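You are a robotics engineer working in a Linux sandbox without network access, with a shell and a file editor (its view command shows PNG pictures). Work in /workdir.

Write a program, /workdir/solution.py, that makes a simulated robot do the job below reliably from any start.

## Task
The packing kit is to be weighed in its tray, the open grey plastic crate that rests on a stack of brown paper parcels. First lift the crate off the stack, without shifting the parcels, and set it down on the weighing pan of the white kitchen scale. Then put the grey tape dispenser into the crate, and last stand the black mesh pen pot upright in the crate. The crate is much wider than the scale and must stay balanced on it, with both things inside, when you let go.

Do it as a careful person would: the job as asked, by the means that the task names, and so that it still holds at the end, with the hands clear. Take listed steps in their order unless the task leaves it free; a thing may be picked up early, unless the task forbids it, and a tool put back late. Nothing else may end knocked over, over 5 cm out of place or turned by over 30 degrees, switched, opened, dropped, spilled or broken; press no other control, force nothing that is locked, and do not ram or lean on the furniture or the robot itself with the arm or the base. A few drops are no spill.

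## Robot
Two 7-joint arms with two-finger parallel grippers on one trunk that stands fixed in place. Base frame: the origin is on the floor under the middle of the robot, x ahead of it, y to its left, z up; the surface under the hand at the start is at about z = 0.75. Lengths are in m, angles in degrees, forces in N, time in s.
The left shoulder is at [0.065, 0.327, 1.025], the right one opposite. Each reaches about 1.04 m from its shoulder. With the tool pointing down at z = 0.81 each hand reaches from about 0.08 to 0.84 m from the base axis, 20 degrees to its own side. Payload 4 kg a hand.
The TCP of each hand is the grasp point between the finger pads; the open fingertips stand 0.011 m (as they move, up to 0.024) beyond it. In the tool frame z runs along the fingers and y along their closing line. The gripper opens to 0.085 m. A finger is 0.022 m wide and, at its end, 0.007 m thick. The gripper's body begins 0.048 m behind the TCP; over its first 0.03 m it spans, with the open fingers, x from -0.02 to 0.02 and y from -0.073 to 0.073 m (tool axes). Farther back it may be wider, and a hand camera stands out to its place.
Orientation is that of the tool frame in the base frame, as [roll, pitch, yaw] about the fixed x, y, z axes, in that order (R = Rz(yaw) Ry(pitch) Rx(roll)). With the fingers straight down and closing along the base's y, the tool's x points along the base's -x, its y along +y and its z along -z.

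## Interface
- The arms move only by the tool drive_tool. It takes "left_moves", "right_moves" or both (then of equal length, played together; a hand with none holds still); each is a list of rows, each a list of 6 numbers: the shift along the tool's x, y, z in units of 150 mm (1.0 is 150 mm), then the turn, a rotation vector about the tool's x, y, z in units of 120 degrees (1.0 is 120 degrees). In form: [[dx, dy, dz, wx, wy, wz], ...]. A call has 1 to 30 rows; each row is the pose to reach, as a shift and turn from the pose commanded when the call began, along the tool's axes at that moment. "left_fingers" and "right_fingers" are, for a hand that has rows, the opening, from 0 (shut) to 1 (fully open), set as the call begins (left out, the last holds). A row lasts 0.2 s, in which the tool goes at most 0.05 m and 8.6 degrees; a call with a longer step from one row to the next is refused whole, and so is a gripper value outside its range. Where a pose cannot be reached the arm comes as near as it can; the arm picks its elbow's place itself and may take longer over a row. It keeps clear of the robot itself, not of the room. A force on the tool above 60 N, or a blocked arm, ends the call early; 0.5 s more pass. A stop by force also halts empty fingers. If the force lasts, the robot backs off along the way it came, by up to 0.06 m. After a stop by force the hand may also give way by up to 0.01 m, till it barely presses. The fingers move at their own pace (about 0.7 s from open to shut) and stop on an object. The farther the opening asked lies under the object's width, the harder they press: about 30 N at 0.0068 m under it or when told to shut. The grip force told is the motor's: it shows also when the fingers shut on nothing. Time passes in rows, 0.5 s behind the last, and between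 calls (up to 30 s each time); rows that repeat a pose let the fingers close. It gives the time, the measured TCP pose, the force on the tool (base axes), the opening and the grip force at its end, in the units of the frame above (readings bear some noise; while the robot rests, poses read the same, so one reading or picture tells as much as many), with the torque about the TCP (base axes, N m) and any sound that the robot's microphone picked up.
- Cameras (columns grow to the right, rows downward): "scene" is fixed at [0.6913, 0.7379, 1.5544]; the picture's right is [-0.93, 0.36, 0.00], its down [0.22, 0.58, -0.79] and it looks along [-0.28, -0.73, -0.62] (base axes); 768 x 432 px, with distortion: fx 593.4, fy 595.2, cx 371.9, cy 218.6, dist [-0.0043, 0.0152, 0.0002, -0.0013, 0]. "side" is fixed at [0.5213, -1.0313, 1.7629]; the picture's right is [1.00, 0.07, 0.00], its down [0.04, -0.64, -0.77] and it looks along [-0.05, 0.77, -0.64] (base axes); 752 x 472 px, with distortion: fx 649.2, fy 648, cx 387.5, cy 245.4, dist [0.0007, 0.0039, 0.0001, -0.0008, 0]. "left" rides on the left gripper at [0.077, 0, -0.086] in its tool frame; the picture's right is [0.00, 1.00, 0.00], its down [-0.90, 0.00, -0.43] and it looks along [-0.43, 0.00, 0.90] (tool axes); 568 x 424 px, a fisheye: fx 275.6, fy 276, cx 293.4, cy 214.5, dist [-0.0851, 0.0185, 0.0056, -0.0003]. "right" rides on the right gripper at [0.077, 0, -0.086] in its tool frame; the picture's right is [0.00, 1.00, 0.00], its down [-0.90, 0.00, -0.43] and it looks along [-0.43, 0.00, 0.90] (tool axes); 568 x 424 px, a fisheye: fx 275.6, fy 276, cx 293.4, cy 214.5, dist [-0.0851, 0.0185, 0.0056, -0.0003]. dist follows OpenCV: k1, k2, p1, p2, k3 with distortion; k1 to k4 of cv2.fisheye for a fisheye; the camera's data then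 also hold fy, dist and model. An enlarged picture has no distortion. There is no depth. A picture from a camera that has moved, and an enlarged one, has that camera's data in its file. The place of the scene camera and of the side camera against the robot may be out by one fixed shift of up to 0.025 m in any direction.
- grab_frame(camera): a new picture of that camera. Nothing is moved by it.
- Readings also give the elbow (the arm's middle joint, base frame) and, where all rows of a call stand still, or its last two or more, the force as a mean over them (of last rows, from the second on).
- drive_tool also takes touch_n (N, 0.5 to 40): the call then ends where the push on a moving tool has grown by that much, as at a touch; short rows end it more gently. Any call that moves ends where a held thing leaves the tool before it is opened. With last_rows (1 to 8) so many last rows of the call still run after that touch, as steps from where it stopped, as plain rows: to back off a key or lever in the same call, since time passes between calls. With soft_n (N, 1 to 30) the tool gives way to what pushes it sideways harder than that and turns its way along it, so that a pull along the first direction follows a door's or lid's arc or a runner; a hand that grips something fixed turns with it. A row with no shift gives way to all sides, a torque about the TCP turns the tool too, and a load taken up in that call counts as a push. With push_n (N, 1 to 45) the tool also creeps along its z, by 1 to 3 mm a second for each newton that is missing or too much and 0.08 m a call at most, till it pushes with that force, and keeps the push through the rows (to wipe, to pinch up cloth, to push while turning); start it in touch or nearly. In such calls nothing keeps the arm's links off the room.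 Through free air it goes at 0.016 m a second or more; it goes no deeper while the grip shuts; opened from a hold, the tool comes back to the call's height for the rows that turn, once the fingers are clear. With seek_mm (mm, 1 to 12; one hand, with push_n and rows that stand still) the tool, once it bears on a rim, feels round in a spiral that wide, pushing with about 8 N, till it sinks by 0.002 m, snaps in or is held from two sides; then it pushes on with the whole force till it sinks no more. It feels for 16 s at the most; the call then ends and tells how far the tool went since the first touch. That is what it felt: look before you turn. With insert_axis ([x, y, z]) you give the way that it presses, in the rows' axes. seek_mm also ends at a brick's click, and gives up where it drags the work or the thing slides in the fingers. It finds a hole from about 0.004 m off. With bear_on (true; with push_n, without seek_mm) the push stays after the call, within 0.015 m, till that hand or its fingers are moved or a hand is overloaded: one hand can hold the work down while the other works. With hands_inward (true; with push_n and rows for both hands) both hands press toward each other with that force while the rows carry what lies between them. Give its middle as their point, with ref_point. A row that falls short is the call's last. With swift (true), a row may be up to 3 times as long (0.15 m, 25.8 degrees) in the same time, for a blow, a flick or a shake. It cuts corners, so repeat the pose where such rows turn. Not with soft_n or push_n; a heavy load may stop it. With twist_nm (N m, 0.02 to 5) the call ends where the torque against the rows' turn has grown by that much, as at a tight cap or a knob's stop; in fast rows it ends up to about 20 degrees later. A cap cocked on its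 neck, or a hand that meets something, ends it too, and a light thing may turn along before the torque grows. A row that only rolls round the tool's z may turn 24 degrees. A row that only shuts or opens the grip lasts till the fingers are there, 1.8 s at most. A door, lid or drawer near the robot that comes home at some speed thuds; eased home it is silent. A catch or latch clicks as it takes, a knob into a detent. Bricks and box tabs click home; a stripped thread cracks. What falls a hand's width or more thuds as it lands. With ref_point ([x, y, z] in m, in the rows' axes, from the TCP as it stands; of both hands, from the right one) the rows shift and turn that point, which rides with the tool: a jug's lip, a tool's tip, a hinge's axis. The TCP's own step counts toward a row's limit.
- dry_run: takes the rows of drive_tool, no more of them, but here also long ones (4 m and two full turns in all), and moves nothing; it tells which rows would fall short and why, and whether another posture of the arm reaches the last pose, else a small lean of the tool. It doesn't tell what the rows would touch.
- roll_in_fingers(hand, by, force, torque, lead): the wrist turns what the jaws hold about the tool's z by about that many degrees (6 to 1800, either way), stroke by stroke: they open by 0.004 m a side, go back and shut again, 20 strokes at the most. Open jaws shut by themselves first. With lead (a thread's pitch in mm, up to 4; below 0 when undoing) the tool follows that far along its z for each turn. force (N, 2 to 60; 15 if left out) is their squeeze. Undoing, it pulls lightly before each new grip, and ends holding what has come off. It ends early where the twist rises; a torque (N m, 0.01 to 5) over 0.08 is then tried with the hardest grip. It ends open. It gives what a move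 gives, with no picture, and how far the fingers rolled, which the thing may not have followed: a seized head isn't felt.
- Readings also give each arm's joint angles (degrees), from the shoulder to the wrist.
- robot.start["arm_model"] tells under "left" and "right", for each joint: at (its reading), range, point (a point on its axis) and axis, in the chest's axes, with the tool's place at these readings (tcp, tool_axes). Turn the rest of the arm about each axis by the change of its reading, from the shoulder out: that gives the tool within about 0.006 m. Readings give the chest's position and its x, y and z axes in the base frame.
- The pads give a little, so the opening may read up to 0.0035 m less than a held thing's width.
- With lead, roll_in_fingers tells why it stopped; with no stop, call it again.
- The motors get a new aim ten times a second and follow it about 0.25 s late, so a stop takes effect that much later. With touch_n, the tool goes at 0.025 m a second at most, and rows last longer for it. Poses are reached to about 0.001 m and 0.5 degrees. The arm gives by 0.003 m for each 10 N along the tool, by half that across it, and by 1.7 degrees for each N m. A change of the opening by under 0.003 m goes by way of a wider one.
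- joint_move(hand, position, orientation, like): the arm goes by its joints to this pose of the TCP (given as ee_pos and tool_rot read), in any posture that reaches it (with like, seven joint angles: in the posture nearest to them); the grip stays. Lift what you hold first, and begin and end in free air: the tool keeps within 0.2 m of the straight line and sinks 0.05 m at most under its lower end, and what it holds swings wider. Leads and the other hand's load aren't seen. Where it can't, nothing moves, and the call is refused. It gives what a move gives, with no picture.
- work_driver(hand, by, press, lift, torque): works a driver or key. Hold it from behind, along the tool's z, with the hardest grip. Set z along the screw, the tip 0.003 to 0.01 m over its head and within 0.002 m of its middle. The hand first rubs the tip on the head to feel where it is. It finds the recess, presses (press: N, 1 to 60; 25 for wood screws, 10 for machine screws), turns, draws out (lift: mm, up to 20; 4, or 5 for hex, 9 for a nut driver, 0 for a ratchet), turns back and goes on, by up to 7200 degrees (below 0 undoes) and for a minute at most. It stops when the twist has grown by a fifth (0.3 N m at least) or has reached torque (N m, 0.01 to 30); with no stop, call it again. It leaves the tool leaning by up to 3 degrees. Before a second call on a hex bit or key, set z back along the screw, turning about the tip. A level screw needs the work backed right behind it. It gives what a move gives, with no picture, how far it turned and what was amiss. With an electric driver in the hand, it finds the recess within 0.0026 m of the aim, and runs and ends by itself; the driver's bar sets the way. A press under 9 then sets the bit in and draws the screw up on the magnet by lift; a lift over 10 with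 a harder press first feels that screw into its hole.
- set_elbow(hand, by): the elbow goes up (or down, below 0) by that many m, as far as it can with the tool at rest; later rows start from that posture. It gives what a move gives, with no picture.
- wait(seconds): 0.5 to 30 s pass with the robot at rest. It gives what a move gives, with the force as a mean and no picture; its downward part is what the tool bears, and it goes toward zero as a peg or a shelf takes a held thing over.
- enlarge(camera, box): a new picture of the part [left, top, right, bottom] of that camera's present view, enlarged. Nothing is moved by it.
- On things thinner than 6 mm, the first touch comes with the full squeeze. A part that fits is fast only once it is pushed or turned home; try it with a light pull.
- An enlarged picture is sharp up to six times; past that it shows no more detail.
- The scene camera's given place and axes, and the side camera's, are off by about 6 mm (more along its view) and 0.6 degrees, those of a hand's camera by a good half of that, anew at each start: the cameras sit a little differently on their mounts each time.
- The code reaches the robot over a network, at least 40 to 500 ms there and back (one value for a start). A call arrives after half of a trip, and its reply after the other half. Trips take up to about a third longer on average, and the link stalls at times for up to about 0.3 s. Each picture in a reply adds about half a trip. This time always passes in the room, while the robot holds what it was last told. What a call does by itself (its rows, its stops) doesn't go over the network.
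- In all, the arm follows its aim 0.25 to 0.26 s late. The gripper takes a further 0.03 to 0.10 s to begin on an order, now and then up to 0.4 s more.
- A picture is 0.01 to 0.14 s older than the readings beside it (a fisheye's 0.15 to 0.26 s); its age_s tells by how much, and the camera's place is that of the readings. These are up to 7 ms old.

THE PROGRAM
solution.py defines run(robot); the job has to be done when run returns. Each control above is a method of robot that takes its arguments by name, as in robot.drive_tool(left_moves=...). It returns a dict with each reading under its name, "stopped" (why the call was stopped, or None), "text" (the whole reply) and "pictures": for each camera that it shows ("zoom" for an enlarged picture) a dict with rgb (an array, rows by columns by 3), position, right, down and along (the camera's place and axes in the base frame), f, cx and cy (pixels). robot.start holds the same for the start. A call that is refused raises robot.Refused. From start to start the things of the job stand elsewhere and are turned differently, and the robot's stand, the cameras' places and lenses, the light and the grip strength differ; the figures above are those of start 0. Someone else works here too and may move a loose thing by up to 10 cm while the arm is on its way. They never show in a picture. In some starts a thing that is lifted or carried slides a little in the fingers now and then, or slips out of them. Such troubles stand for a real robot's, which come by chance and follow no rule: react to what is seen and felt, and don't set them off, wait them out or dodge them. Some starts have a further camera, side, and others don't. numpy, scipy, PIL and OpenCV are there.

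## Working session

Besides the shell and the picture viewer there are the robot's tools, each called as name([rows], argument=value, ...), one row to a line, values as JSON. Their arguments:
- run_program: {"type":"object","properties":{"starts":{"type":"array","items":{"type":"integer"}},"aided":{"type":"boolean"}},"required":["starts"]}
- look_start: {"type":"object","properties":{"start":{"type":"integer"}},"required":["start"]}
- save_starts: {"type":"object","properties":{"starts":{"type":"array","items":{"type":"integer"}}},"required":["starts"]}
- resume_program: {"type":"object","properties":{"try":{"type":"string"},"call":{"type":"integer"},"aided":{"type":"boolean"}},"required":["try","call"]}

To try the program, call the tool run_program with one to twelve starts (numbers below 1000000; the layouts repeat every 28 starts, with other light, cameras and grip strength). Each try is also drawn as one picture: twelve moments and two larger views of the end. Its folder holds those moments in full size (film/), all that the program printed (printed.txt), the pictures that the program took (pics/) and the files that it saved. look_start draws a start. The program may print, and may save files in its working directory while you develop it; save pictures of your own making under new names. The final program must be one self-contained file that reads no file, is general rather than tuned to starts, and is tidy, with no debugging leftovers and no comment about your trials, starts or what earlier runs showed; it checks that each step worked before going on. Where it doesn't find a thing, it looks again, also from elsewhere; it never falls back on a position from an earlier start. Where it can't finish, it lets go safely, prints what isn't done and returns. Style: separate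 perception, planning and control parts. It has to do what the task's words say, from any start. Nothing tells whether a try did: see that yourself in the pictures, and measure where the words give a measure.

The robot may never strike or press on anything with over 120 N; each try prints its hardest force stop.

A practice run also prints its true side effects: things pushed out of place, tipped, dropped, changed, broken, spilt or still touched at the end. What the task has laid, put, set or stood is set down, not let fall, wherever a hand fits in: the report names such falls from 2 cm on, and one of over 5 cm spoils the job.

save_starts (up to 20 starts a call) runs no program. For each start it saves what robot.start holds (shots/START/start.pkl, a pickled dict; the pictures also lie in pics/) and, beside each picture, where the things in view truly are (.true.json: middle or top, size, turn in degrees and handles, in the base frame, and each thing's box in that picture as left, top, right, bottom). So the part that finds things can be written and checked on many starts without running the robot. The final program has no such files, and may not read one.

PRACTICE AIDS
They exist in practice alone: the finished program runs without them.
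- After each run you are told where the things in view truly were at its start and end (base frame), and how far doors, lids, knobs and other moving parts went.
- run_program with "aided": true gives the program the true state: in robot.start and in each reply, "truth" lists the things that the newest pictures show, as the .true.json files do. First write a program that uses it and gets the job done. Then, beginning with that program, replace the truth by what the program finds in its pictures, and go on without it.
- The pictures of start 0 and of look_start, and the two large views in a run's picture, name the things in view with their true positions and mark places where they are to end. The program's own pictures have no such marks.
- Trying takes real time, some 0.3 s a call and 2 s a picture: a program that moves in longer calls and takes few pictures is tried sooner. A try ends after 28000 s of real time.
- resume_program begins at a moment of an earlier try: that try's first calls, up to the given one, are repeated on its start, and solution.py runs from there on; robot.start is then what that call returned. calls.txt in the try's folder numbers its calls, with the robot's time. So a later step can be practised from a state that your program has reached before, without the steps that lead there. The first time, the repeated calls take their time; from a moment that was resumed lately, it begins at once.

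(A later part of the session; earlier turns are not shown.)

run_program(starts=[152,153,154,155,156,157,158,159,160,161,162,163], aided=false)

```text
start 152: the program ran to its end; ended at 275 s after 89 calls; force stops 0; side effects: none; picture: runs/037_start152/film.png
truly, at the start (base frame, m): delivery crate middle [0.46, 0.3, 0.92], turned -90.0 degrees; kitchen scale pan top [0.508, -0.1, 0.768], turned -90.0 degrees; tape dispenser middle [0.406, -0.569, 0.786], turned -40.0 degrees; crate top [0.46, 0.3, 0.872], turned -90.0 degrees; pen pot middle [0.825, 0.159, 0.799], turned 75.0 degrees; wrapped pack of box blanks middle [0.46, 0.3, 0.832], turned -90.0 degrees; kitchen scale tare button middle [0.404, -0.155, 0.769], slid to -0.0 (shut 0.0, open 0.002); wrapped pack of box blanks middle [0.46, 0.3, 0.777], turned -90.0 degrees
truly, at the end (base frame, m): delivery crate middle [0.561, -0.103, 0.828], turned -81.0 degrees; kitchen scale pan top [0.508, -0.1, 0.768], turned -90.0 degrees; tape dispenser middle [0.519, -0.137, 0.816], turned -45.0 degrees; crate top [0.561, -0.103, 0.78], turned -81.0 degrees; pen pot middle [0.547, -0.015, 0.829], turned 109.0 degrees; wrapped pack of box blanks middle [0.46, 0.3, 0.832], turned -90.0 degrees
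truly, parts that move: kitchen scale tare button slides from 0 (shut) to 2 (open) mm: -0 at the start, -0 to -0 on the way, -0 at the end; desk fan vanes turns from 0 (shut) to 180 (open) degrees: -0 at the start, -0 to -0 on the way, -0 at the end; desk fan speed dial turns from 0 (shut) to 120 (open) degrees: 0 at the start, 0 to 0 on the way, 0 at the end; top green box blank tuck flap turns from 90 (shut) to 0 (open) degrees: -0.1 at the start, -0.1 to -0.1 on the way, -0.1 at the end; green box blank tuck flap turns from 90 (shut) to 0 (open) degrees: 0 at the start, 0 to 0 on the way, 0 at the end; green box blank tuck flap turns from 90 (shut) to 0 (open) degrees: -0 at the start, -0 to -0 on the way, -0 at the end; green box blank tuck flap turns from 90 (shut) to 0 (open) degrees: 0 at the start, 0 to 0 on the way, 0 at the end; top green box blank right dust flap turns from 90 (shut) to 0 (open) degrees: -0 at the start, -0 to -0 on the way, -0 at the end
Done: the kit stands in its crate on the scale.

start 153: the program ran to its end; ended at 246 s after 94 calls; force stops 0; side effects: none; picture: runs/037_start153/film.png
truly, at the start (base frame, m): delivery crate middle [0.51, 0.25, 0.92], turned -90.0 degrees; kitchen scale pan top [0.558, -0.15, 0.768], turned -90.0 degrees; tape dispenser middle [0.477, -0.59, 0.786], turned -94.0 degrees; crate top [0.51, 0.25, 0.872], turned -90.0 degrees; pen pot middle [0.794, 0.124, 0.799], turned 162.0 degrees; wrapped pack of box blanks middle [0.51, 0.25, 0.832], turned -90.0 degrees; wrapped pack of box blanks middle [0.51, 0.25, 0.777], turned -90.0 degrees; kitchen scale tare button middle [0.454, -0.205, 0.769], slid to -0.0 (shut 0.0, open 0.002); kitchen scale middle [0.54, -0.15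, 0.759], turned -90.0 degrees
truly, at the end (base frame, m): delivery crate middle [0.609, -0.153, 0.828], turned -80.0 degrees; kitchen scale pan top [0.558, -0.15, 0.768], turned -90.0 degrees; tape dispenser middle [0.57, -0.187, 0.816], turned -90.0 degrees; crate top [0.609, -0.152, 0.78], turned -80.0 degrees; pen pot middle [0.579, -0.055, 0.829], turned 160.0 degrees
truly, parts that move: kitchen scale tare button slides from 0 (shut) to 2 (open) mm: -0 at the start, -0 to -0 on the way, -0 at the end; desk fan vanes turns from 0 (shut) to 180 (open) degrees: -0 at the start, -0 to -0 on the way, -0 at the end; top green box blank left dust flap turns from 90 (shut) to 0 (open) degrees: 0 at the start, 0 to 0 on the way, 0 at the end; top green box blank tuck flap turns from 90 (shut) to 0 (open) degrees: -0.1 at the start, -0.1 to -0.1 on the way, -0.1 at the end; green box blank tuck flap turns from 90 (shut) to 0 (open) degrees: 0 at the start, 0 to 0 on the way, 0 at the end; top green box blank lid turns from 90 (shut) to 0 (open) degrees: 0 at the start, 0 to 0 on the way, 0 at the end; top green box blank left back hook flap turns from 90 (shut) to 0 (open) degrees: -0 at the start, -0 to -0 on the way, -0 at the end; green box blank left back hook flap turns from 90 (shut) to 0 (open) degrees: -0 at the start, -0 to -0 on the way, -0 at the end
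Done: the kit stands in its crate on the scale.

start 154: the program ran to its end; ended at 316 s after 103 calls; force stops 0; side effects: none; picture: runs/037_start154/film.png
truly, at the start (base frame, m): delivery crate middle [0.46, 0.3, 0.92], turned -90.0 degrees; kitchen scale pan top [0.508, -0.1, 0.768], turned -90.0 degrees; tape dispenser middle [0.43, -0.588, 0.786], turned 107.0 degrees; crate top [0.46, 0.3, 0.872], turned -90.0 degrees; pen pot middle [0.746, 0.126, 0.799], turned -13.0 degrees; wrapped pack of box blanks middle [0.46, 0.3, 0.832], turned -90.0 degrees; wrapped pack of box blanks middle [0.46, 0.3, 0.777], turned -90.0 degrees; kitchen scale tare button middle [0.404, -0.155, 0.769], slid to -0.0 (shut 0.0, open 0.002); kitchen scale middle [0.49, -0.1, 0.759], turned -90.0 degrees; top green box blank tuck flap middle [0.648, 0.363, 0.758], turned to -0.1 degrees (shut 90.0, open 0.0); green box blank tuck flap middle [0.645, 0.37, 0.754], turned to 0.0 degrees (shut 90.0, open 0.0)
truly, at the end (base frame, m): delivery crate middle [0.561, -0.102, 0.828], turned -80.0 degrees; kitchen scale pan top [0.508, -0.1, 0.768], turned -90.0 degrees; tape dispenser middle [0.524, -0.139, 0.816], turned 104.0 degrees; crate top [0.561, -0.101, 0.78], turned -80.0 degrees; pen pot middle [0.602, -0.035, 0.829], turned -4.0 degrees; wrapped pack of box blanks middle [0.46, 0.3, 0.832], turned -90.0 degrees
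truly, parts that move: kitchen scale tare button slides from 0 (shut) to 2 (open) mm: -0 at the start, -0 to -0 on the way, -0 at the end; top green box blank tuck flap turns from 90 (shut) to 0 (open) degrees: -0.1 at the start, -0.1 to -0.1 on the way, -0.1 at the end; green box blank tuck flap turns from 90 (shut) to 0 (open) degrees: 0 at the start, 0 to 0 on the way, 0 at the end; desk fan vanes turns from 0 (shut) to 180 (open) degrees: -0 at the start, -0 to -0 on the way, -0 at the end; desk fan speed dial turns from 0 (shut) to 120 (open) degrees: 0 at the start, 0 to 0 on the way, 0 at the end; green box blank tuck flap turns from 90 (shut) to 0 (open) degrees: 0 at the start, 0 to 0 on the way, 0 at the end; green box blank tuck flap turns from 90 (shut) to 0 (open) degrees: 0 at the start, 0 to 0 on the way, 0 at the end; top green box blank right dust flap turns from 90 (shut) to 0 (open) degrees: -0 at the start, -0 to -0 on the way, -0 at the end
The crate has slipped from the left hand, which takes hold again.
Done: the kit stands in its crate on the scale.

start 155: the program ran to its end; ended at 566 s after 210 calls; force stops 0; side effects: none; picture: runs/037_start155/film.png
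truly, at the start (base frame, m): delivery crate middle [0.46, 0.3, 0.92], turned -90.0 degrees; kitchen scale pan top [0.508, -0.1, 0.768], turned -90.0 degrees; tape dispenser middle [0.374, -0.541, 0.786], turned -13.0 degrees; crate top [0.46, 0.3, 0.872], turned -90.0 degrees; pen pot middle [0.703, 0.098, 0.799], turned -163.0 degrees; wrapped pack of box blanks middle [0.46, 0.3, 0.832], turned -90.0 degrees; wrapped pack of box blanks middle [0.46, 0.3, 0.777], turned -90.0 degrees; kitchen scale tare button middle [0.404, -0.155, 0.769], slid to -0.0 (shut 0.0, open 0.002); kitchen scale middle [0.49, -0.1, 0.759], turned -90.0 degrees
truly, at the end (base frame, m): delivery crate middle [0.559, -0.103, 0.828], turned -80.0 degrees; kitchen scale pan top [0.508, -0.1, 0.768], turned -90.0 degrees; tape dispenser middle [0.515, -0.139, 0.816], turned -45.0 degrees; crate top [0.559, -0.103, 0.78], turned -80.0 degrees; pen pot middle [0.568, -0.053, 0.829], turned -144.0 degrees; wrapped pack of box blanks middle [0.46, 0.3, 0.832], turned -90.0 degrees
truly, parts that move: kitchen scale tare button slides from 0 (shut) to 2 (open) mm: -0 at the start, -0 to -0 on the way, -0 at the end; desk fan vanes turns from 0 (shut) to 180 (open) degrees: -0 at the start, -0 to -0 on the way, -0 at the end; desk fan speed dial turns from 0 (shut) to 120 (open) degrees: 0 at the start, 0 to 0 on the way, 0 at the end; top green box blank tuck flap turns from 90 (shut) to 0 (open) degrees: -0.1 at the start, -0.1 to -0.1 on the way, -0.1 at the end; green box blank tuck flap turns from 90 (shut) to 0 (open) degrees: 0 at the start, -0.1 to 0 on the way, -0.1 at the end; top green box blank left dust flap turns from 90 (shut) to 0 (open) degrees: 0 at the start, 0 to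 0 on the way, 0 at the end; top green box blank left back hook flap turns from 90 (shut) to 0 (open) degrees: -0 at the start, -0 to -0 on the way, -0 at the end; green box blank left back hook flap turns from 90 (shut) to 0 (open) degrees: -0 at the start, -0 to -0 on the way, -0 at the end
The pot is set aside first.
Setback: the held thing slipped out of the fingers.
Setback: the held thing slipped out of the fingers.
Done: the kit stands in its crate on the scale.

start 156: the program ran to its end; ended at 387 s after 147 calls; force stops 0; side effects: none; picture: runs/037_start156/film.png
truly, at the start (base frame, m): delivery crate middle [0.46, 0.25, 0.92], turned -90.0 degrees; kitchen scale pan top [0.508, -0.15, 0.768], turned -90.0 degrees; tape dispenser middle [0.493, -0.41, 0.786], turned -92.0 degrees; crate top [0.46, 0.25, 0.872], turned -90.0 degrees; pen pot middle [0.7, -0.151, 0.799], turned 87.0 degrees; wrapped pack of box blanks middle [0.46, 0.25, 0.832], turned -90.0 degrees; wrapped pack of box blanks middle [0.46, 0.25, 0.777], turned -90.0 degrees; kitchen scale tare button middle [0.404, -0.205, 0.769], slid to -0.0 (shut 0.0, open 0.002); top green box blank tuck flap middle [0.648, 0.313, 0.758], turned to -0.1 degrees (shut 90.0, open 0.0); kitchen scale middle [0.49, -0.15, 0.759], turned -90.0 degrees; green box blank tuck flap middle [0.645, 0.319, 0.754], turned to 0.0 degrees (shut 90.0, open 0.0)
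truly, at the end (base frame, m): delivery crate middle [0.562, -0.151, 0.828], turned -80.0 degrees; kitchen scale pan top [0.508, -0.15, 0.768], turned -90.0 degrees; tape dispenser middle [0.523, -0.187, 0.816], turned -91.0 degrees; crate top [0.562, -0.151, 0.78], turned -80.0 degrees; pen pot middle [0.549, -0.047, 0.829], turned 10.0 degrees; ink pad middle [0.599, -0.555, 0.757], turned -90.0 degrees
truly, parts that move: kitchen scale tare button slides from 0 (shut) to 2 (open) mm: -0 at the start, -0 to -0 on the way, -0 at the end; top green box blank tuck flap turns from 90 (shut) to 0 (open) degrees: -0.1 at the start, -0.1 to -0.1 on the way, -0.1 at the end; green box blank tuck flap turns from 90 (shut) to 0 (open) degrees: 0 at the start, 0 to 0 on the way, 0 at the end; desk fan vanes turns from 0 (shut) to 180 (open) degrees: -0 at the start, -0 to -0 on the way, -0 at the end; desk fan speed dial turns from 0 (shut) to 120 (open) degrees: 0 at the start, 0 to 0 on the way, 0 at the end; green box blank tuck flap turns from 90 (shut) to 0 (open) degrees: 0 at the start, 0 to 0 on the way, 0 at the end; green box blank tuck flap turns from 90 (shut) to 0 (open) degrees: 0 at the start, 0 to 0 on the way, 0 at the end; ink pad lid turns from 0 (shut) to 180 (open) degrees: 180 at the start, 180 to 180 on the way, 180 at the end
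The dispenser is set aside first.
The pot is set aside first.
Setback: the pot has moved.
The pot is set aside first.
Done: the kit stands in its crate on the scale.

start 157: the program ran to its end; ended at 293 s after 102 calls; force stops 0; side effects: none; picture: runs/037_start157/film.png
truly, at the start (base frame, m): delivery crate middle [0.46, 0.3, 0.92], turned -90.0 degrees; kitchen scale pan top [0.508, -0.1, 0.768], turned -90.0 degrees; tape dispenser middle [0.453, -0.451, 0.786], turned 178.0 degrees; crate top [0.46, 0.3, 0.872], turned -90.0 degrees; pen pot middle [0.882, 0.148, 0.799], turned -59.0 degrees; wrapped pack of box blanks middle [0.46, 0.3, 0.832], turned -90.0 degrees; wrapped pack of box blanks middle [0.46, 0.3, 0.777], turned -90.0 degrees; kitchen scale tare button middle [0.404, -0.155, 0.769], slid to -0.0 (shut 0.0, open 0.002); kitchen scale middle [0.49, -0.1, 0.759], turned -90.0 degrees
truly, at the end (base frame, m): delivery crate middle [0.562, -0.101, 0.828], turned -80.0 degrees; kitchen scale pan top [0.508, -0.1, 0.768], turned -90.0 degrees; tape dispenser middle [0.537, -0.136, 0.816], turned 180.0 degrees; crate top [0.562, -0.101, 0.78], turned -80.0 degrees; pen pot middle [0.514, -0.021, 0.829], turned -63.0 degrees; wrapped pack of box blanks middle [0.46, 0.3, 0.832], turned -90.0 degrees
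truly, parts that move: kitchen scale tare button slides from 0 (shut) to 2 (open) mm: -0 at the start, -0 to -0 on the way, -0 at the end; desk fan vanes turns from 0 (shut) to 180 (open) degrees: -0 at the start, -0 to -0 on the way, -0 at the end; desk fan speed dial turns from 0 (shut) to 120 (open) degrees: 0 at the start, 0 to 0 on the way, 0 at the end; top green box blank tuck flap turns from 90 (shut) to 0 (open) degrees: -0.1 at the start, -0.1 to -0.1 on the way, -0.1 at the end; green box blank tuck flap turns from 90 (shut) to 0 (open) degrees: 0 at the start, 0 to 0 on the way, 0 at the end; ink pad lid turns from 0 (shut) to 180 (open) degrees: 180 at the start, 180 to 180 on the way, 180 at the end; green box blank right dust flap turns from 90 (shut) to 0 (open) degrees: -0 at the start, -0 to -0 on the way, -0 at the end; top green box blank right dust flap turns from 90 (shut) to 0 (open) degrees: -0 at the start, -0 to -0 on the way, -0 at the end
Done: the kit stands in its crate on the scale.

start 158: the program ran to its end; ended at 345 s after 111 calls; force stops 0; side effects: none; picture: runs/037_start158/film.png
truly, at the start (base frame, m): delivery crate middle [0.41, 0.35, 0.92], turned -90.0 degrees; kitchen scale pan top [0.458, -0.05, 0.768], turned -90.0 degrees; tape dispenser middle [0.379, -0.359, 0.786], turned 134.0 degrees; crate top [0.41, 0.35, 0.872], turned -90.0 degrees; pen pot middle [0.621, 0.181, 0.799], turned -14.0 degrees; wrapped pack of box blanks middle [0.41, 0.35, 0.832], turned -90.0 degrees; kitchen scale tare button middle [0.354, -0.105, 0.769], slid to -0.0 (shut 0.0, open 0.002); kitchen scale middle [0.44, -0.05, 0.759], turned -90.0 degrees; wrapped pack of box blanks middle [0.41, 0.35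, 0.777], turned -90.0 degrees; desk fan vanes middle [0.793, -0.04, 1.015], turned to -0.0 degrees (shut 0.0, open 180.0)
truly, at the end (base frame, m): delivery crate middle [0.511, -0.05, 0.828], turned -80.0 degrees; kitchen scale pan top [0.458, -0.05, 0.768], turned -90.0 degrees; tape dispenser middle [0.474, -0.086, 0.816], turned 135.0 degrees; crate top [0.511, -0.05, 0.78], turned -80.0 degrees; pen pot middle [0.498, 0.038, 0.829], turned 17.0 degrees; wrapped pack of box blanks middle [0.41, 0.35, 0.832], turned -90.0 degrees; sponge middle [0.58, -0.67, 0.766]; marker pen middle [0.58, -0.57, 0.759], turned -2.0 degrees; wrapped pack of box blanks middle [0.41, 0.35, 0.777], turned -90.0 degrees; ink pad middle [0.549, -0.455, 0.757], turned -90.0 degrees
truly, parts that move: kitchen scale tare button slides from 0 (shut) to 2 (open) mm: -0 at the start, -0 to -0 on the way, -0 at the end; desk fan vanes turns from 0 (shut) to 180 (open) degrees: -0 at the start, -0 to -0 on the way, -0 at the end; desk fan speed dial turns from 0 (shut) to 120 (open) degrees: 0 at the start, 0 to 0 on the way, 0 at the end; top green box blank tuck flap turns from 90 (shut) to 0 (open) degrees: -0.1 at the start, -0.1 to -0.1 on the way, -0.1 at the end; green box blank tuck flap turns from 90 (shut) to 0 (open) degrees: 0 at the start, 0 to 0 on the way, 0 at the end; green box blank tuck flap turns from 90 (shut) to 0 (open) degrees: 0 at the start, 0 to 0 on the way, 0 at the end; top green box blank lid turns from 90 (shut) to 0 (open) degrees: 0 at the start, 0 to 0 on the way, 0 at the end; top green box blank left dust flap turns from 90 (shut) to 0 (open) degrees: 0 at the start, 0 to 0 on the way, 0 at the end
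The pot is set aside first.
Done: the kit stands in its crate on the scale.

start 159: the program ran to its end; ended at 264 s after 91 calls; force stops 0; side effects: none; picture: runs/037_start159/film.png
truly, at the start (base frame, m): delivery crate middle [0.51, 0.3, 0.92], turned -90.0 degrees; kitchen scale pan top [0.558, -0.1, 0.768], turned -90.0 degrees; tape dispenser middle [0.523, -0.529, 0.786], turned 47.0 degrees; crate top [0.51, 0.3, 0.872], turned -90.0 degrees; pen pot middle [0.79, 0.146, 0.799], turned -113.0 degrees; wrapped pack of box blanks middle [0.51, 0.3, 0.832], turned -90.0 degrees; kitchen scale tare button middle [0.454, -0.155, 0.769], slid to -0.0 (shut 0.0, open 0.002); kitchen scale middle [0.54, -0.1, 0.759], turned -90.0 degrees; wrapped pack of box blanks middle [0.51, 0.3, 0.777], turned -90.0 degrees
truly, at the end (base frame, m): delivery crate middle [0.611, -0.101, 0.828], turned -80.0 degrees; kitchen scale pan top [0.558, -0.1, 0.768], turned -90.0 degrees; tape dispenser middle [0.57, -0.139, 0.816], turned 75.0 degrees; crate top [0.611, -0.101, 0.78], turned -80.0 degrees; pen pot middle [0.522, -0.011, 0.829], turned -171.0 degrees; wrapped pack of box blanks middle [0.51, 0.3, 0.832], turned -90.0 degrees
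truly, parts that move: kitchen scale tare button slides from 0 (shut) to 2 (open) mm: -0 at the start, -0 to -0 on the way, -0 at the end; desk fan vanes turns from 0 (shut) to 180 (open) degrees: -0 at the start, -0 to -0 on the way, -0 at the end; top green box blank tuck flap turns from 90 (shut) to 0 (open) degrees: -0.1 at the start, -0.1 to -0.1 on the way, -0.1 at the end; top green box blank left dust flap turns from 90 (shut) to 0 (open) degrees: 0 at the start, 0 to 0 on the way, 0 at the end; top green box blank lid turns from 90 (shut) to 0 (open) degrees: 0 at the start, 0 to 0 on the way, 0 at the end; top green box blank right dust flap turns from 90 (shut) to 0 (open) degrees: -0 at the start, -0 to -0 on the way, -0 at the end; green box blank right dust flap turns from 90 (shut) to 0 (open) degrees: -0 at the start, -0 to -0 on the way, -0 at the end; green box blank right dust flap turns from 90 (shut) to 0 (open) degrees: -0 at the start, -0 to -0 on the way, -0 at the end
Setback: the dispenser has moved.
Done: the kit stands in its crate on the scale.

start 160: the program ran to its end; ended at 332 s after 112 calls; force stops 0; side effects: none; picture: runs/037_start160/film.png
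truly, at the start (base frame, m): delivery crate middle [0.41, 0.3, 0.92], turned -90.0 degrees; kitchen scale pan top [0.458, -0.1, 0.768], turned -90.0 degrees; tape dispenser middle [0.342, -0.379, 0.786], turned -175.0 degrees; crate top [0.41, 0.3, 0.872], turned -90.0 degrees; pen pot middle [0.654, -0.107, 0.799], turned -150.0 degrees; wrapped pack of box blanks middle [0.41, 0.3, 0.832], turned -90.0 degrees; kitchen scale tare button middle [0.354, -0.155, 0.769], slid to -0.0 (shut 0.0, open 0.002); kitchen scale middle [0.44, -0.1, 0.759], turned -90.0 degrees; wrapped pack of box blanks middle [0.41, 0.3, 0.777], turned -90.0 degrees
truly, at the end (base frame, m): delivery crate middle [0.513, -0.1, 0.828], turned -80.0 degrees; kitchen scale pan top [0.458, -0.1, 0.768], turned -90.0 degrees; tape dispenser middle [0.486, -0.134, 0.816], turned 180.0 degrees; crate top [0.513, -0.1, 0.78], turned -80.0 degrees; pen pot middle [0.461, -0.035, 0.829], turned -172.0 degrees; wrapped pack of box blanks middle [0.41, 0.3, 0.832], turned -90.0 degrees; ink pad middle [0.549, -0.505, 0.757], turned -90.0 degrees; marker pen middle [0.58, -0.62, 0.759], turned -2.0 degrees; sponge middle [0.58, -0.72, 0.766]
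truly, parts that move: kitchen scale tare button slides from 0 (shut) to 2 (open) mm: -0 at the start, -0 to -0 on the way, -0 at the end; desk fan vanes turns from 0 (shut) to 180 (open) degrees: -0 at the start, -0 to -0 on the way, -0 at the end; desk fan speed dial turns from 0 (shut) to 120 (open) degrees: 0 at the start, 0 to 0 on the way, 0 at the end; top green box blank tuck flap turns from 90 (shut) to 0 (open) degrees: -0.1 at the start, -0.1 to -0.1 on the way, -0.1 at the end; green box blank tuck flap turns from 90 (shut) to 0 (open) degrees: 0 at the start, 0 to 0 on the way, 0 at the end; top green box blank left dust flap turns from 90 (shut) to 0 (open) degrees: 0 at the start, 0 to 0 on the way, 0 at the end; green box blank left dust flap turns from 90 (shut) to 0 (open) degrees: 0 at the start, 0 to 0 on the way, 0 at the end; top green box blank left back hook flap turns from 90 (shut) to 0 (open) degrees: -0 at the start, -0 to -0 on the way, -0 at the end
The pot is set aside first.
Done: the kit stands in its crate on the scale.

start 161: the program ran to its end; ended at 335 s after 101 calls; force stops 0; side effects: none; picture: runs/037_start161/film.png
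truly, at the start (base frame, m): delivery crate middle [0.51, 0.3, 0.92], turned -90.0 degrees; kitchen scale pan top [0.558, -0.1, 0.768], turned -90.0 degrees; tape dispenser middle [0.516, -0.539, 0.786], turned -101.0 degrees; crate top [0.51, 0.3, 0.872], turned -90.0 degrees; pen pot middle [0.776, 0.194, 0.799], turned 127.0 degrees; wrapped pack of box blanks middle [0.51, 0.3, 0.832], turned -90.0 degrees; kitchen scale tare button middle [0.454, -0.155, 0.769], slid to -0.0 (shut 0.0, open 0.002); wrapped pack of box blanks middle [0.51, 0.3, 0.777], turned -90.0 degrees; kitchen scale middle [0.54, -0.1, 0.759], turned -90.0 degrees
truly, at the end (base frame, m): delivery crate middle [0.612, -0.099, 0.828], turned -80.0 degrees; kitchen scale pan top [0.558, -0.1, 0.768], turned -90.0 degrees; tape dispenser middle [0.575, -0.133, 0.816], turned -105.0 degrees; crate top [0.612, -0.099, 0.78], turned -80.0 degrees; pen pot middle [0.596, 0.002, 0.829], turned 124.0 degrees; wrapped pack of box blanks middle [0.51, 0.3, 0.832], turned -90.0 degrees
truly, parts that move: kitchen scale tare button slides from 0 (shut) to 2 (open) mm: -0 at the start, -0 to -0 on the way, -0 at the end; desk fan vanes turns from 0 (shut) to 180 (open) degrees: -0 at the start, -0 to -0 on the way, -0 at the end; top green box blank tuck flap turns from 90 (shut) to 0 (open) degrees: -0.1 at the start, -0.1 to -0.1 on the way, -0.1 at the end; green box blank tuck flap turns from 90 (shut) to 0 (open) degrees: 0 at the start, 0 to 0 on the way, 0 at the end; top green box blank left dust flap turns from 90 (shut) to 0 (open) degrees: 0 at the start, 0 to 0 on the way, 0 at the end; top green box blank lid turns from 90 (shut) to 0 (open) degrees: 0 at the start, 0 to 0 on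 the way, 0 at the end; top green box blank right dust flap turns from 90 (shut) to 0 (open) degrees: -0 at the start, -0 to -0 on the way, -0 at the end; green box blank right dust flap turns from 90 (shut) to 0 (open) degrees: -0 at the start, -0 to -0 on the way, -0 at the end
The crate has slipped from the left hand, which takes hold again.
Done: the kit stands in its crate on the scale.

start 162: the program ran to its end; ended at 302 s after 116 calls; force stops 0; side effects: none; picture: runs/037_start162/film.png
truly, at the start (base frame, m): delivery crate middle [0.46, 0.25, 0.92], turned -90.0 degrees; kitchen scale pan top [0.508, -0.15, 0.768], turned -90.0 degrees; tape dispenser middle [0.519, -0.41, 0.786], turned 91.0 degrees; crate top [0.46, 0.25, 0.872], turned -90.0 degrees; pen pot middle [0.835, 0.079, 0.799], turned 104.0 degrees; kitchen scale tare button middle [0.404, -0.205, 0.769], slid to -0.0 (shut 0.0, open 0.002); kitchen scale middle [0.49, -0.15, 0.759], turned -90.0 degrees; wrapped pack of box blanks middle [0.46, 0.25, 0.832], turned -90.0 degrees; wrapped pack of box blanks middle [0.46, 0.25, 0.777], turned -90.0 degrees; desk fan vanes middle [0.843, -0.14, 1.015], turned to -0.0 degrees (shut 0.0, open 180.0)
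truly, at the end (base frame, m): delivery crate middle [0.558, -0.15, 0.828], turned -81.0 degrees; kitchen scale pan top [0.508, -0.15, 0.768], turned -90.0 degrees; tape dispenser middle [0.517, -0.188, 0.816], turned 90.0 degrees; crate top [0.558, -0.15, 0.78], turned -81.0 degrees; pen pot middle [0.525, -0.05, 0.829], turned 72.0 degrees; ink pad middle [0.599, -0.555, 0.757], turned -90.0 degrees
truly, parts that move: kitchen scale tare button slides from 0 (shut) to 2 (open) mm: -0 at the start, -0 to -0 on the way, -0 at the end; desk fan vanes turns from 0 (shut) to 180 (open) degrees: -0 at the start, -0 to -0 on the way, -0 at the end; desk fan speed dial turns from 0 (shut) to 120 (open) degrees: 0 at the start, 0 to 0 on the way, 0 at the end; top green box blank tuck flap turns from 90 (shut) to 0 (open) degrees: -0.1 at the start, -0.1 to -0.1 on the way, -0.1 at the end; green box blank tuck flap turns from 90 (shut) to 0 (open) degrees: 0 at the start, 0 to 0 on the way, 0 at the end; ink pad lid turns from 0 (shut) to 180 (open) degrees: 180 at the start, 180 to 180 on the way, 180 at the end; top green box blank right dust flap turns from 90 (shut) to 0 (open) degrees: -0 at the start, -0 to -0 on the way, -0 at the end; green box blank right dust flap turns from 90 (shut) to 0 (open) degrees: -0 at the start, -0 to -0 on the way, -0 at the end
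The dispenser is set aside first.
Done: the kit stands in its crate on the scale.

start 163: the program ran to its end; ended at 254 s after 93 calls; force stops 0; side effects: none; picture: runs/037_start163/film.png
truly, at the start (base frame, m): delivery crate middle [0.46, 0.3, 0.92], turned -90.0 degrees; kitchen scale pan top [0.508, -0.1, 0.768], turned -90.0 degrees; tape dispenser middle [0.343, -0.526, 0.786], turned 79.0 degrees; crate top [0.46, 0.3, 0.872], turned -90.0 degrees; pen pot middle [0.823, 0.188, 0.799], turned 53.0 degrees; wrapped pack of box blanks middle [0.46, 0.3, 0.832], turned -90.0 degrees; wrapped pack of box blanks middle [0.46, 0.3, 0.777], turned -90.0 degrees; kitchen scale tare button middle [0.404, -0.155, 0.769], slid to -0.0 (shut 0.0, open 0.002); kitchen scale middle [0.49, -0.1, 0.759], turned -90.0 degrees; desk fan vanes middle [0.843, -0.09, 1.015], turned to -0.0 degrees (shut 0.0, open 180.0); top green box blank tuck flap middle [0.648, 0.363, 0.758], turned to -0.1 degrees (shut 90.0, open 0.0)
truly, at the end (base frame, m): delivery crate middle [0.56, -0.101, 0.828], turned -81.0 degrees; kitchen scale pan top [0.508, -0.1, 0.768], turned -90.0 degrees; tape dispenser middle [0.521, -0.138, 0.816], turned 135.0 degrees; crate top [0.56, -0.101, 0.78], turned -81.0 degrees; pen pot middle [0.545, -0.012, 0.829], turned 77.0 degrees; wrapped pack of box blanks middle [0.46, 0.3, 0.832], turned -90.0 degrees
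truly, parts that move: kitchen scale tare button slides from 0 (shut) to 2 (open) mm: -0 at the start, -0 to -0 on the way, -0 at the end; desk fan vanes turns from 0 (shut) to 180 (open) degrees: -0 at the start, -0 to -0 on the way, -0 at the end; top green box blank tuck flap turns from 90 (shut) to 0 (open) degrees: -0.1 at the start, -0.1 to -0.1 on the way, -0.1 at the end; desk fan speed dial turns from 0 (shut) to 120 (open) degrees: 0 at the start, 0 to 0 on the way, 0 at the end; green box blank tuck flap turns from 90 (shut) to 0 (open) degrees: 0 at the start, 0 to 0 on the way, 0 at the end; green box blank right dust flap turns from 90 (shut) to 0 (open) degrees: -0 at the start, -0 to -0 on the way, -0 at the end; top green box blank right dust flap turns from 90 (shut) to 0 (open) degrees: -0 at the start, -0 to -0 on the way, -0 at the end; green box blank right dust flap turns from 90 (shut) to 0 (open) degrees: -0 at the start, -0 to -0 on the way, -0 at the end
Setback: the dispenser has moved.
Done: the kit stands in its crate on the scale.
```

```bash
cd /workdir/dev; ls ../runs/037_start155 ../runs/037_start155/film; cat > ends.py <<'EOF'
import sys,glob,cv2,numpy as np
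ims=[]
for d in sorted(glob.glob(f'/workdir/runs/{sys.argv[1]}_start*')):
    im=cv2.imread(sorted(glob.glob(d+'/film/*'))[int(sys.argv[2]) if len(sys.argv)>2 else -1]); im=cv2.resize(im,(512,288),interpolation=cv2.INTER_AREA)
    cv2.putText(im,d.split('start')[1],(6,22),0,0.7,(0,255,255),2); ims.append(im)
ims+=[0*ims[0]]*(-len(ims)%3)
cv2.imwrite('/workdir/dev/s1.png',np.vstack([np.hstack(ims[i:i+3]) for i in range(0,len(ims),3)]))
EOF
python3 ends.py 037
```

```text
../runs/037_start155:
calls.txt
film
film.png
pics
printed.txt
solution.py

../runs/037_start155/film:
00_0s.png
01_52s.png
02_77s.png
03_101s.png
04_130s.png
05_167s.png
06_197s.png
07_246s.png
08_303s.png
09_379s.png
10_449s.png
11_566s.png
```

View /workdir/runs/037_start155/film.png

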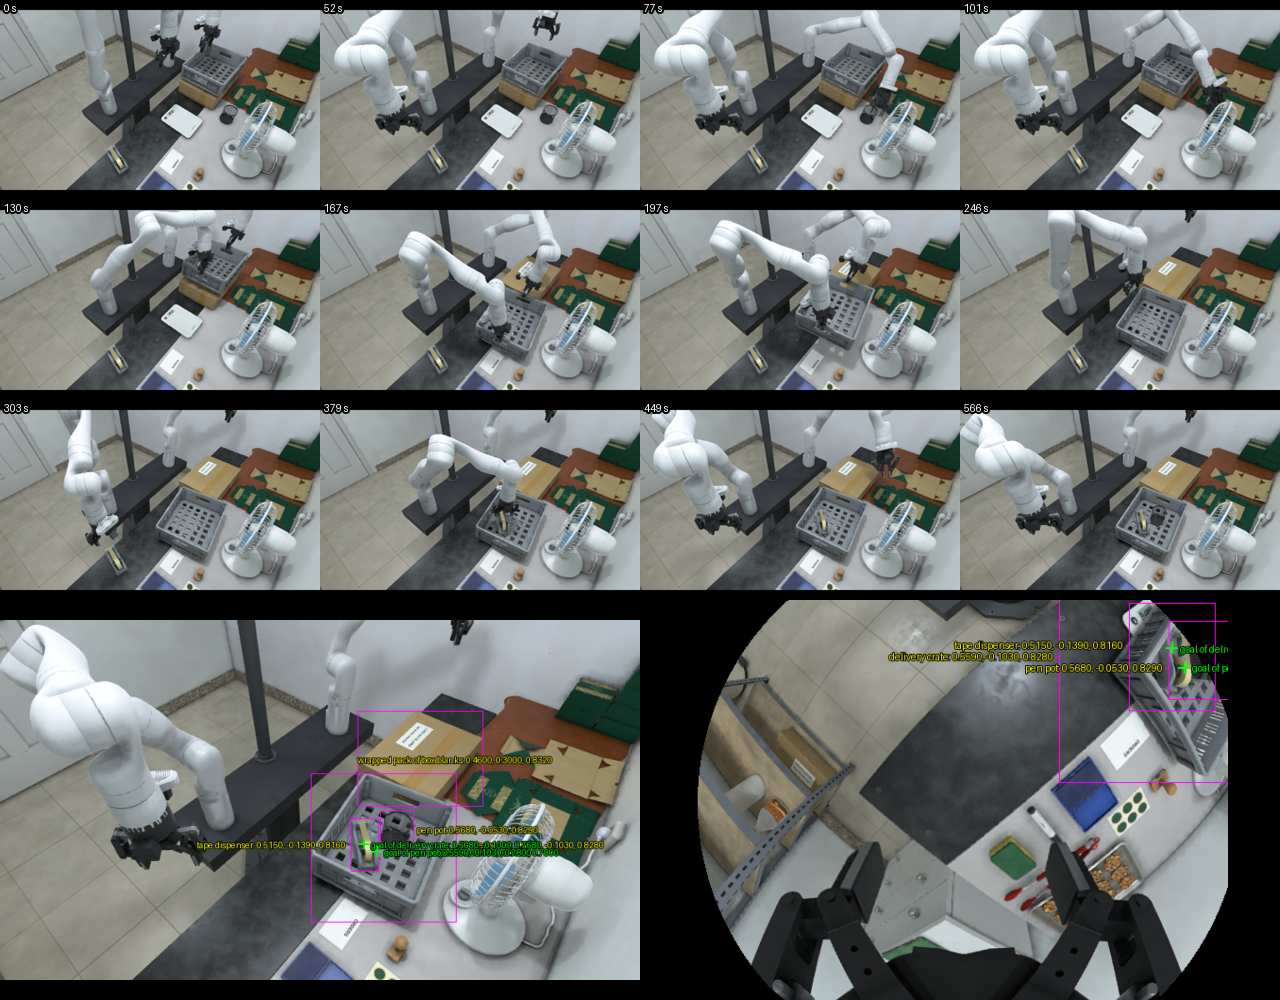

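View /workdir/dev/s1.png

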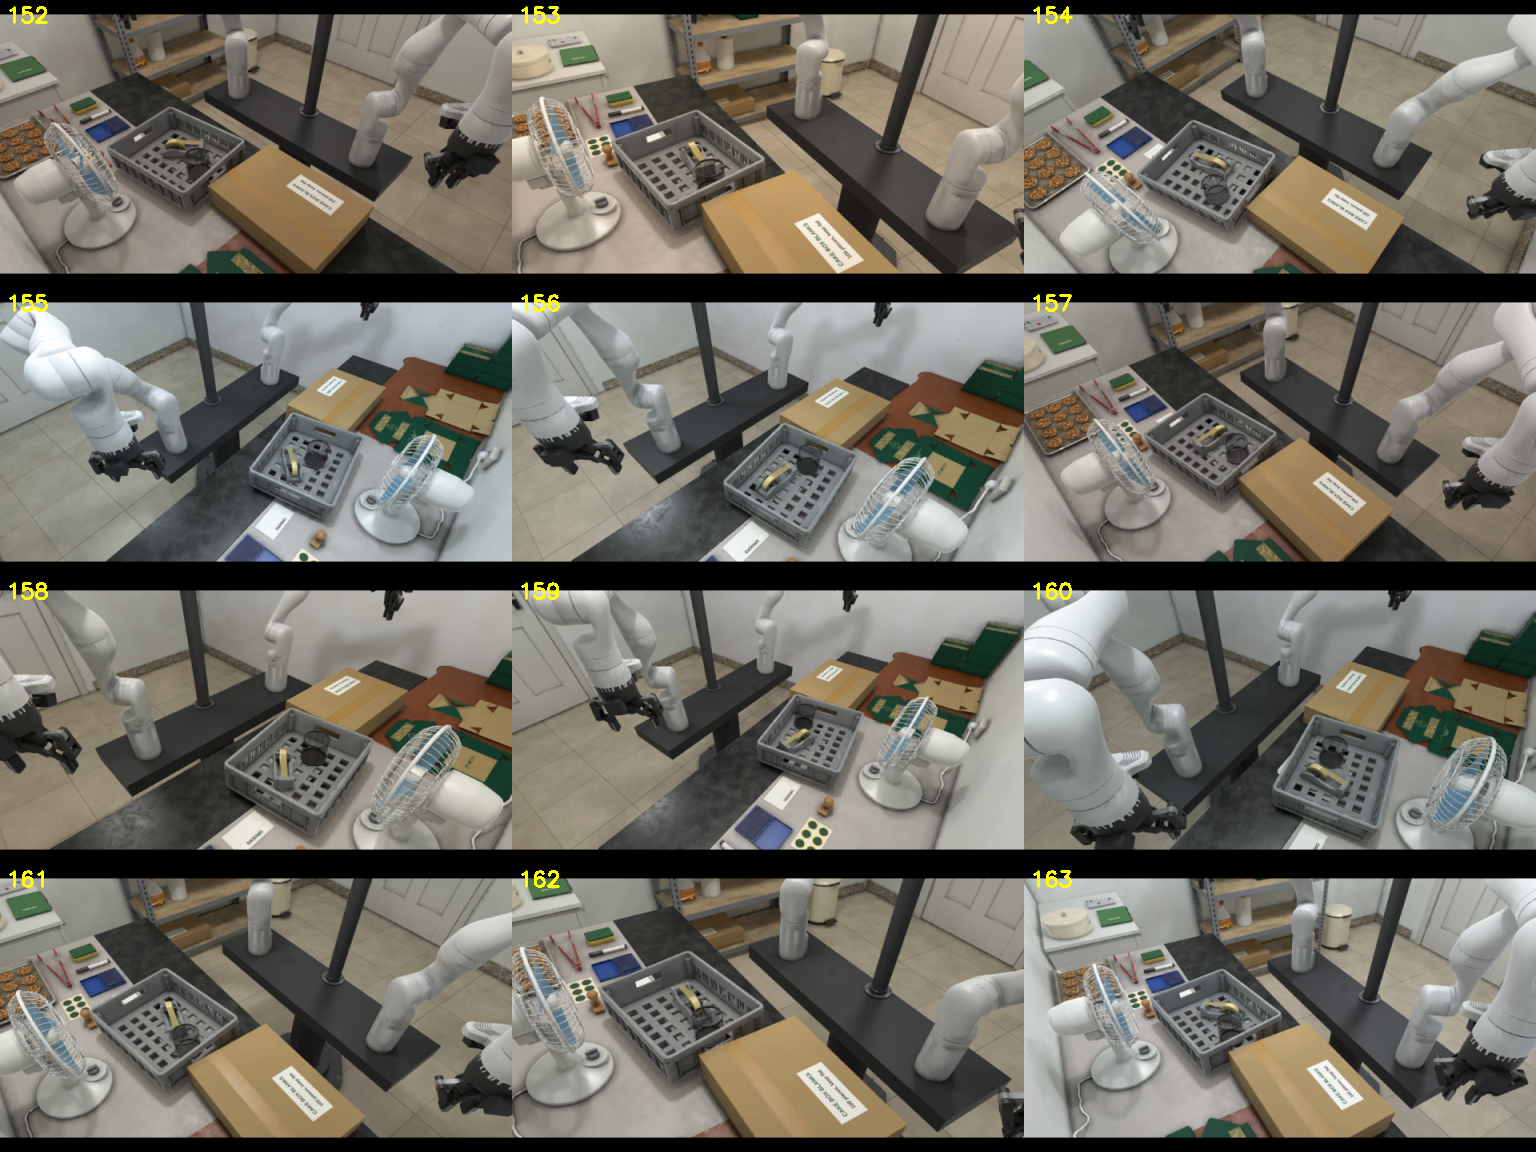

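```bash
cd /workdir/runs; head -3 037_start155/calls.txt | cut -c1-220; for s in 154 155 161; do echo == $s; grep -n -i -B1 -A2 -E "left the tool|stopp|thud|heard" 037_start$s/calls.txt | cut -c1-200 | grep -v "as much as" | head -30; done; ls 037_start155/pics | head -80 | tr '\n' ' '
```

```text
1 3.5 s dry_run
2 8.7 s drive_tool
3 9.1 s grab_frame
== 154
== 155
== 161
000_left.json 000_left.png 000_right.json 000_right.png 000_scene.json 000_scene.png 000_side.json 000_side.png 004_right.json 004_right.png 008_left.json 008_left.png 015_left.json 015_left.png 021_left.json 021_left.png 025_left.json 025_left.png 037_left.json 037_left.png 044_left.json 044_left.png 045_right.json 045_right.png 049_left.json 049_left.png 053_right.json 053_right.png 055_right.json 055_right.png 058_right.json 058_right.png 093_right.json 093_right.png 095_right.json 095_right.png 097_right.json 097_right.png 117_right.json 117_right.png 120_right.json 120_right.png 125_right.json 125_right.png 129_right.json 129_right.png 138_right.json 138_right.png 141_right.json 141_right.png 146_right.json 146_right.png 150_right.json 150_right.png 169_right.json 169_right.png 176_left.json 176_left.png 180_left.json 180_left.png 191_right.json 191_right.png 192_zoom.json 192_zoom.png 193_zoom.json 193_zoom.png 194_zoom.json 194_zoom.png 195_zoom.json 195_zoom.png 196_zoom.json 196_zoom.png 197_zoom.json 197_zoom.png 198_zoom.json 198_zoom.png 199_zoom.json 199_zoom.png 200_zoom.json 200_zoom.png 
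```

```bash
cd /workdir/runs/037_start155; sed -n '50,80p;160,178p' calls.txt | tr '\n' ';'; ls pics | grep -v zoom | grep png | tr '\n' ' '; python3 - <<'EOF'
import cv2,numpy as np,glob,re
fs=[f for f in sorted(glob.glob('pics/*.png')) if 'zoom' not in f and 53<=int(f[5:8])]
ims=[]
for f in fs[:24]:
    im=cv2.resize(cv2.imread(f),(256,191),interpolation=cv2.INTER_AREA); cv2.putText(im,f[5:-4],(4,16),0,0.5,(0,255,255),2); ims.append(im)
ims+=[0*ims[0]]*(-len(ims)%6)
cv2.imwrite('/workdir/dev/s2.png',np.vstack([np.hstack(ims[i:i+6]) for i in range(0,len(ims),6)]))
EOF
```

```text
50 155.9 s wait;51 157.4 s drive_tool;52 158.9 s wait;53 160.5 s drive_tool;54 162.2 s drive_tool;55 163.6 s wait;56 165.1 s drive_tool;57 166.6 s wait;58 168.1 s drive_tool;59 169.5 s wait;60 171.1 s drive_tool;61 172.6 s wait;62 174.1 s drive_tool;63 175.7 s drive_tool;64 177.2 s wait;65 178.7 s drive_tool;66 180.2 s wait;67 181.7 s drive_tool;68 183.1 s wait;69 184.7 s drive_tool;70 186.2 s wait;71 189.5 s drive_tool;72 191.1 s drive_tool;73 191.5 s grab_frame;74 193.5 s drive_tool;75 193.9 s grab_frame;76 195.9 s drive_tool;77 196.5 s grab_frame;78 198.5 s drive_tool;79 205.1 s drive_tool;80 207.6 s drive_tool;160 430.4 s enlarge;161 431.2 s enlarge;162 431.9 s enlarge;163 432.6 s enlarge;164 433.3 s enlarge;165 434.0 s enlarge;166 434.8 s enlarge;167 438.1 s dry_run;168 443.1 s drive_tool;169 443.7 s dry_run;170 449.0 s drive_tool;171 451.6 s drive_tool;172 452.1 s grab_frame;173 452.8 s enlarge;174 453.5 s enlarge;175 454.3 s enlarge;176 455.0 s enlarge;177 455.7 s enlarge;178 456.4 s enlarge;000_left.png 000_right.png 000_scene.png 000_side.png 004_right.png 008_left.png 015_left.png 021_left.png 025_left.png 037_left.png 044_left.png 045_right.png 049_left.png 053_right.png 055_right.png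 058_right.png 093_right.png 095_right.png 097_right.png 117_right.png 120_right.png 125_right.png 129_right.png 138_right.png 141_right.png 146_right.png 150_right.png 169_right.png 176_left.png 180_left.png 191_right.png 207_left.png 221_left.png 224_left.png 235_left.png 243_right.png 246_right.png 
```

View /workdir/dev/s2.png

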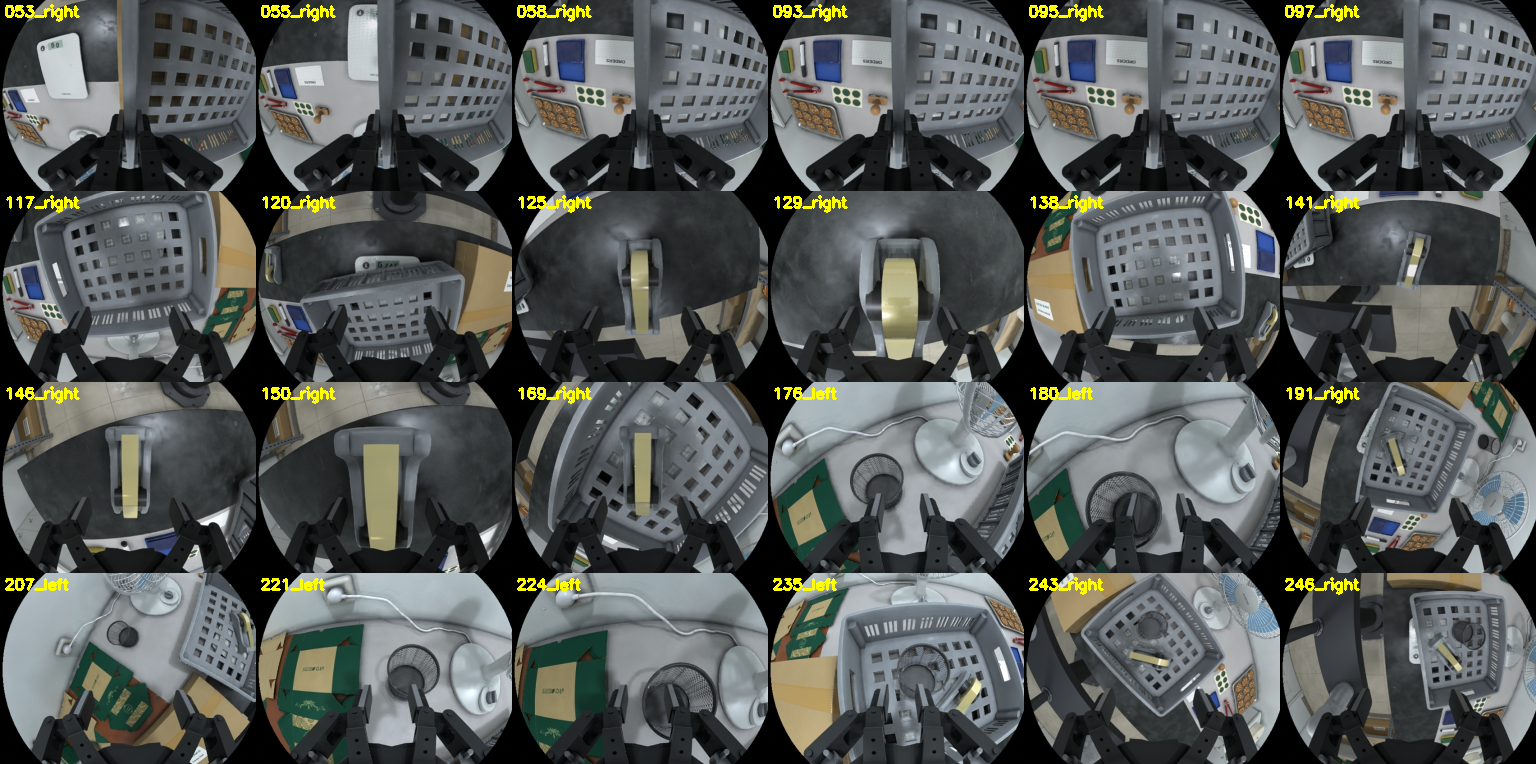

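```bash
cd /workdir/runs; python3 - <<'EOF'
import glob,re
for f in sorted(glob.glob('03[3-6]_*/log.txt')):
    out=[]; cur=None; kind=None
    for l in open(f):
        if ' take ' in l and 'RAISED' not in l: kind=l.split('take')[1].strip()
        if re.search(r'\] +lower \(',l): cur=[]; out.append((kind,cur))
        if 'weigh' in l and cur is not None and '->' in l: cur.append(round(float(l.split('->')[1].split()[0]),1))
    print(f[:12],' | '.join(f"{k[0]} {' '.join(map(str,c))}" for k,c in out if k=='crate' or len(c)>2))
EOF
for d in 037_*; do echo -n "$d:$(grep -c wait $d/calls.txt) "; done
```

```text
033_start112 d 5.8 0.6 -2.6 | c 2.6 -1.3
033_start113 c 2.7 -3.0
033_start114 c 2.9 1.9 1.8 -1.8
033_start115 c 2.6 1.1 1.7 -0.9
033_start116 c 2.8 1.7 1.2 -0.8
033_start117 c 3.6 2.2 2.2 1.0 3.3 1.8 1.0 -0.1 | d 5.3 1.3 1.2 0.9 4.7 0.1
033_start118 
033_start119 c 2.7 0.9 1.4 -1.2
034_start116 c 2.8 1.4 -1.0 | d 4.1 2.2 -0.3
034_start118 c 3.8 0.4
034_start120 c 2.7 0.6 -1.2 | d 5.9 1.9 1.2 0.5
034_start121 c 3.4 -1.8 | d 5.6 1.5 0.5 -0.1
034_start122 c 2.8 2.6 0.8 1.2 3.4 0.8 -0.9 | d 5.9 0.8 -3.0
034_start123 c 2.5 -0.9 | d 5.8 1.2 0.5
034_start124 c 3.5 1.7 -1.2
034_start125 c 2.8 2.2 0.8 -2.3 | d 5.4 1.5 -2.6
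034_start126 c 2.9 2.1 1.0 0.9 3.2 1.0 -1.2 | d 6.2 2.3 1.8 0.6 4.9 0.4
034_start127 c 3.8 -1.1
035_start128 c 2.9 1.5 -0.6
035_start129 c 2.4 -0.2 | d 5.6 1.6 -0.5
035_start130 c 3.3 0.7 -0.7
035_start131 c 2.4 1.9 -0.0
035_start132 c 3.2 -2.8 | d 5.8 0.8 -0.1
035_start133 c 2.6 1.5 -0.3 | d 5.4 1.1 -2.2
035_start134 d 5.8 0.6 -3.0 | c 2.9 2.1 0.7 -0.3 | d 5.2 0.5 0.6 -2.6
035_start135 c 3.0 1.0 -2.5 | d 5.5 2.0 0.4
035_start136 c 3.2 1.6 -1.2
035_start137 c 3.4 -0.0
035_start138 c 2.1 1.6 -0.8
035_start139 c 2.9 -1.3 | d 5.4 1.9 1.5 0.6 5.4 -2.4
036_start140 c 2.9 1.9 -0.8
036_start141 c 2.9 1.7 0.4
036_start142 c 2.6 -0.8 | d 6.1 0.6 -2.7
036_start143 c 3.0 0.7 -0.2
036_start144 c 3.6 3.6 2.6 1.8 3.7 2.1 1.5 0.0 | d 5.5 1.8 -0.5
036_start145 c 2.8 1.8 0.8 -0.0
036_start146 c 3.1 0.0 | c 3.0 1.8 0.4 | c 2.9 1.4 0.5
036_start147 c 2.9 0.6 -1.5 | d 5.5 2.2 -2.5
036_start148 c 2.7 -1.0
036_start149 c 2.8 1.5 -1.6
036_start150 c 3.0 -0.7
036_start151 c 3.0 -0.6 | d 5.8 0.5 0.2
037_start152:6 037_start153:6 037_start154:8 037_start155:21 037_start156:9 037_start157:6 037_start158:7 037_start159:5 037_start160:6 037_start161:6 037_start162:11 037_start163:5 
```

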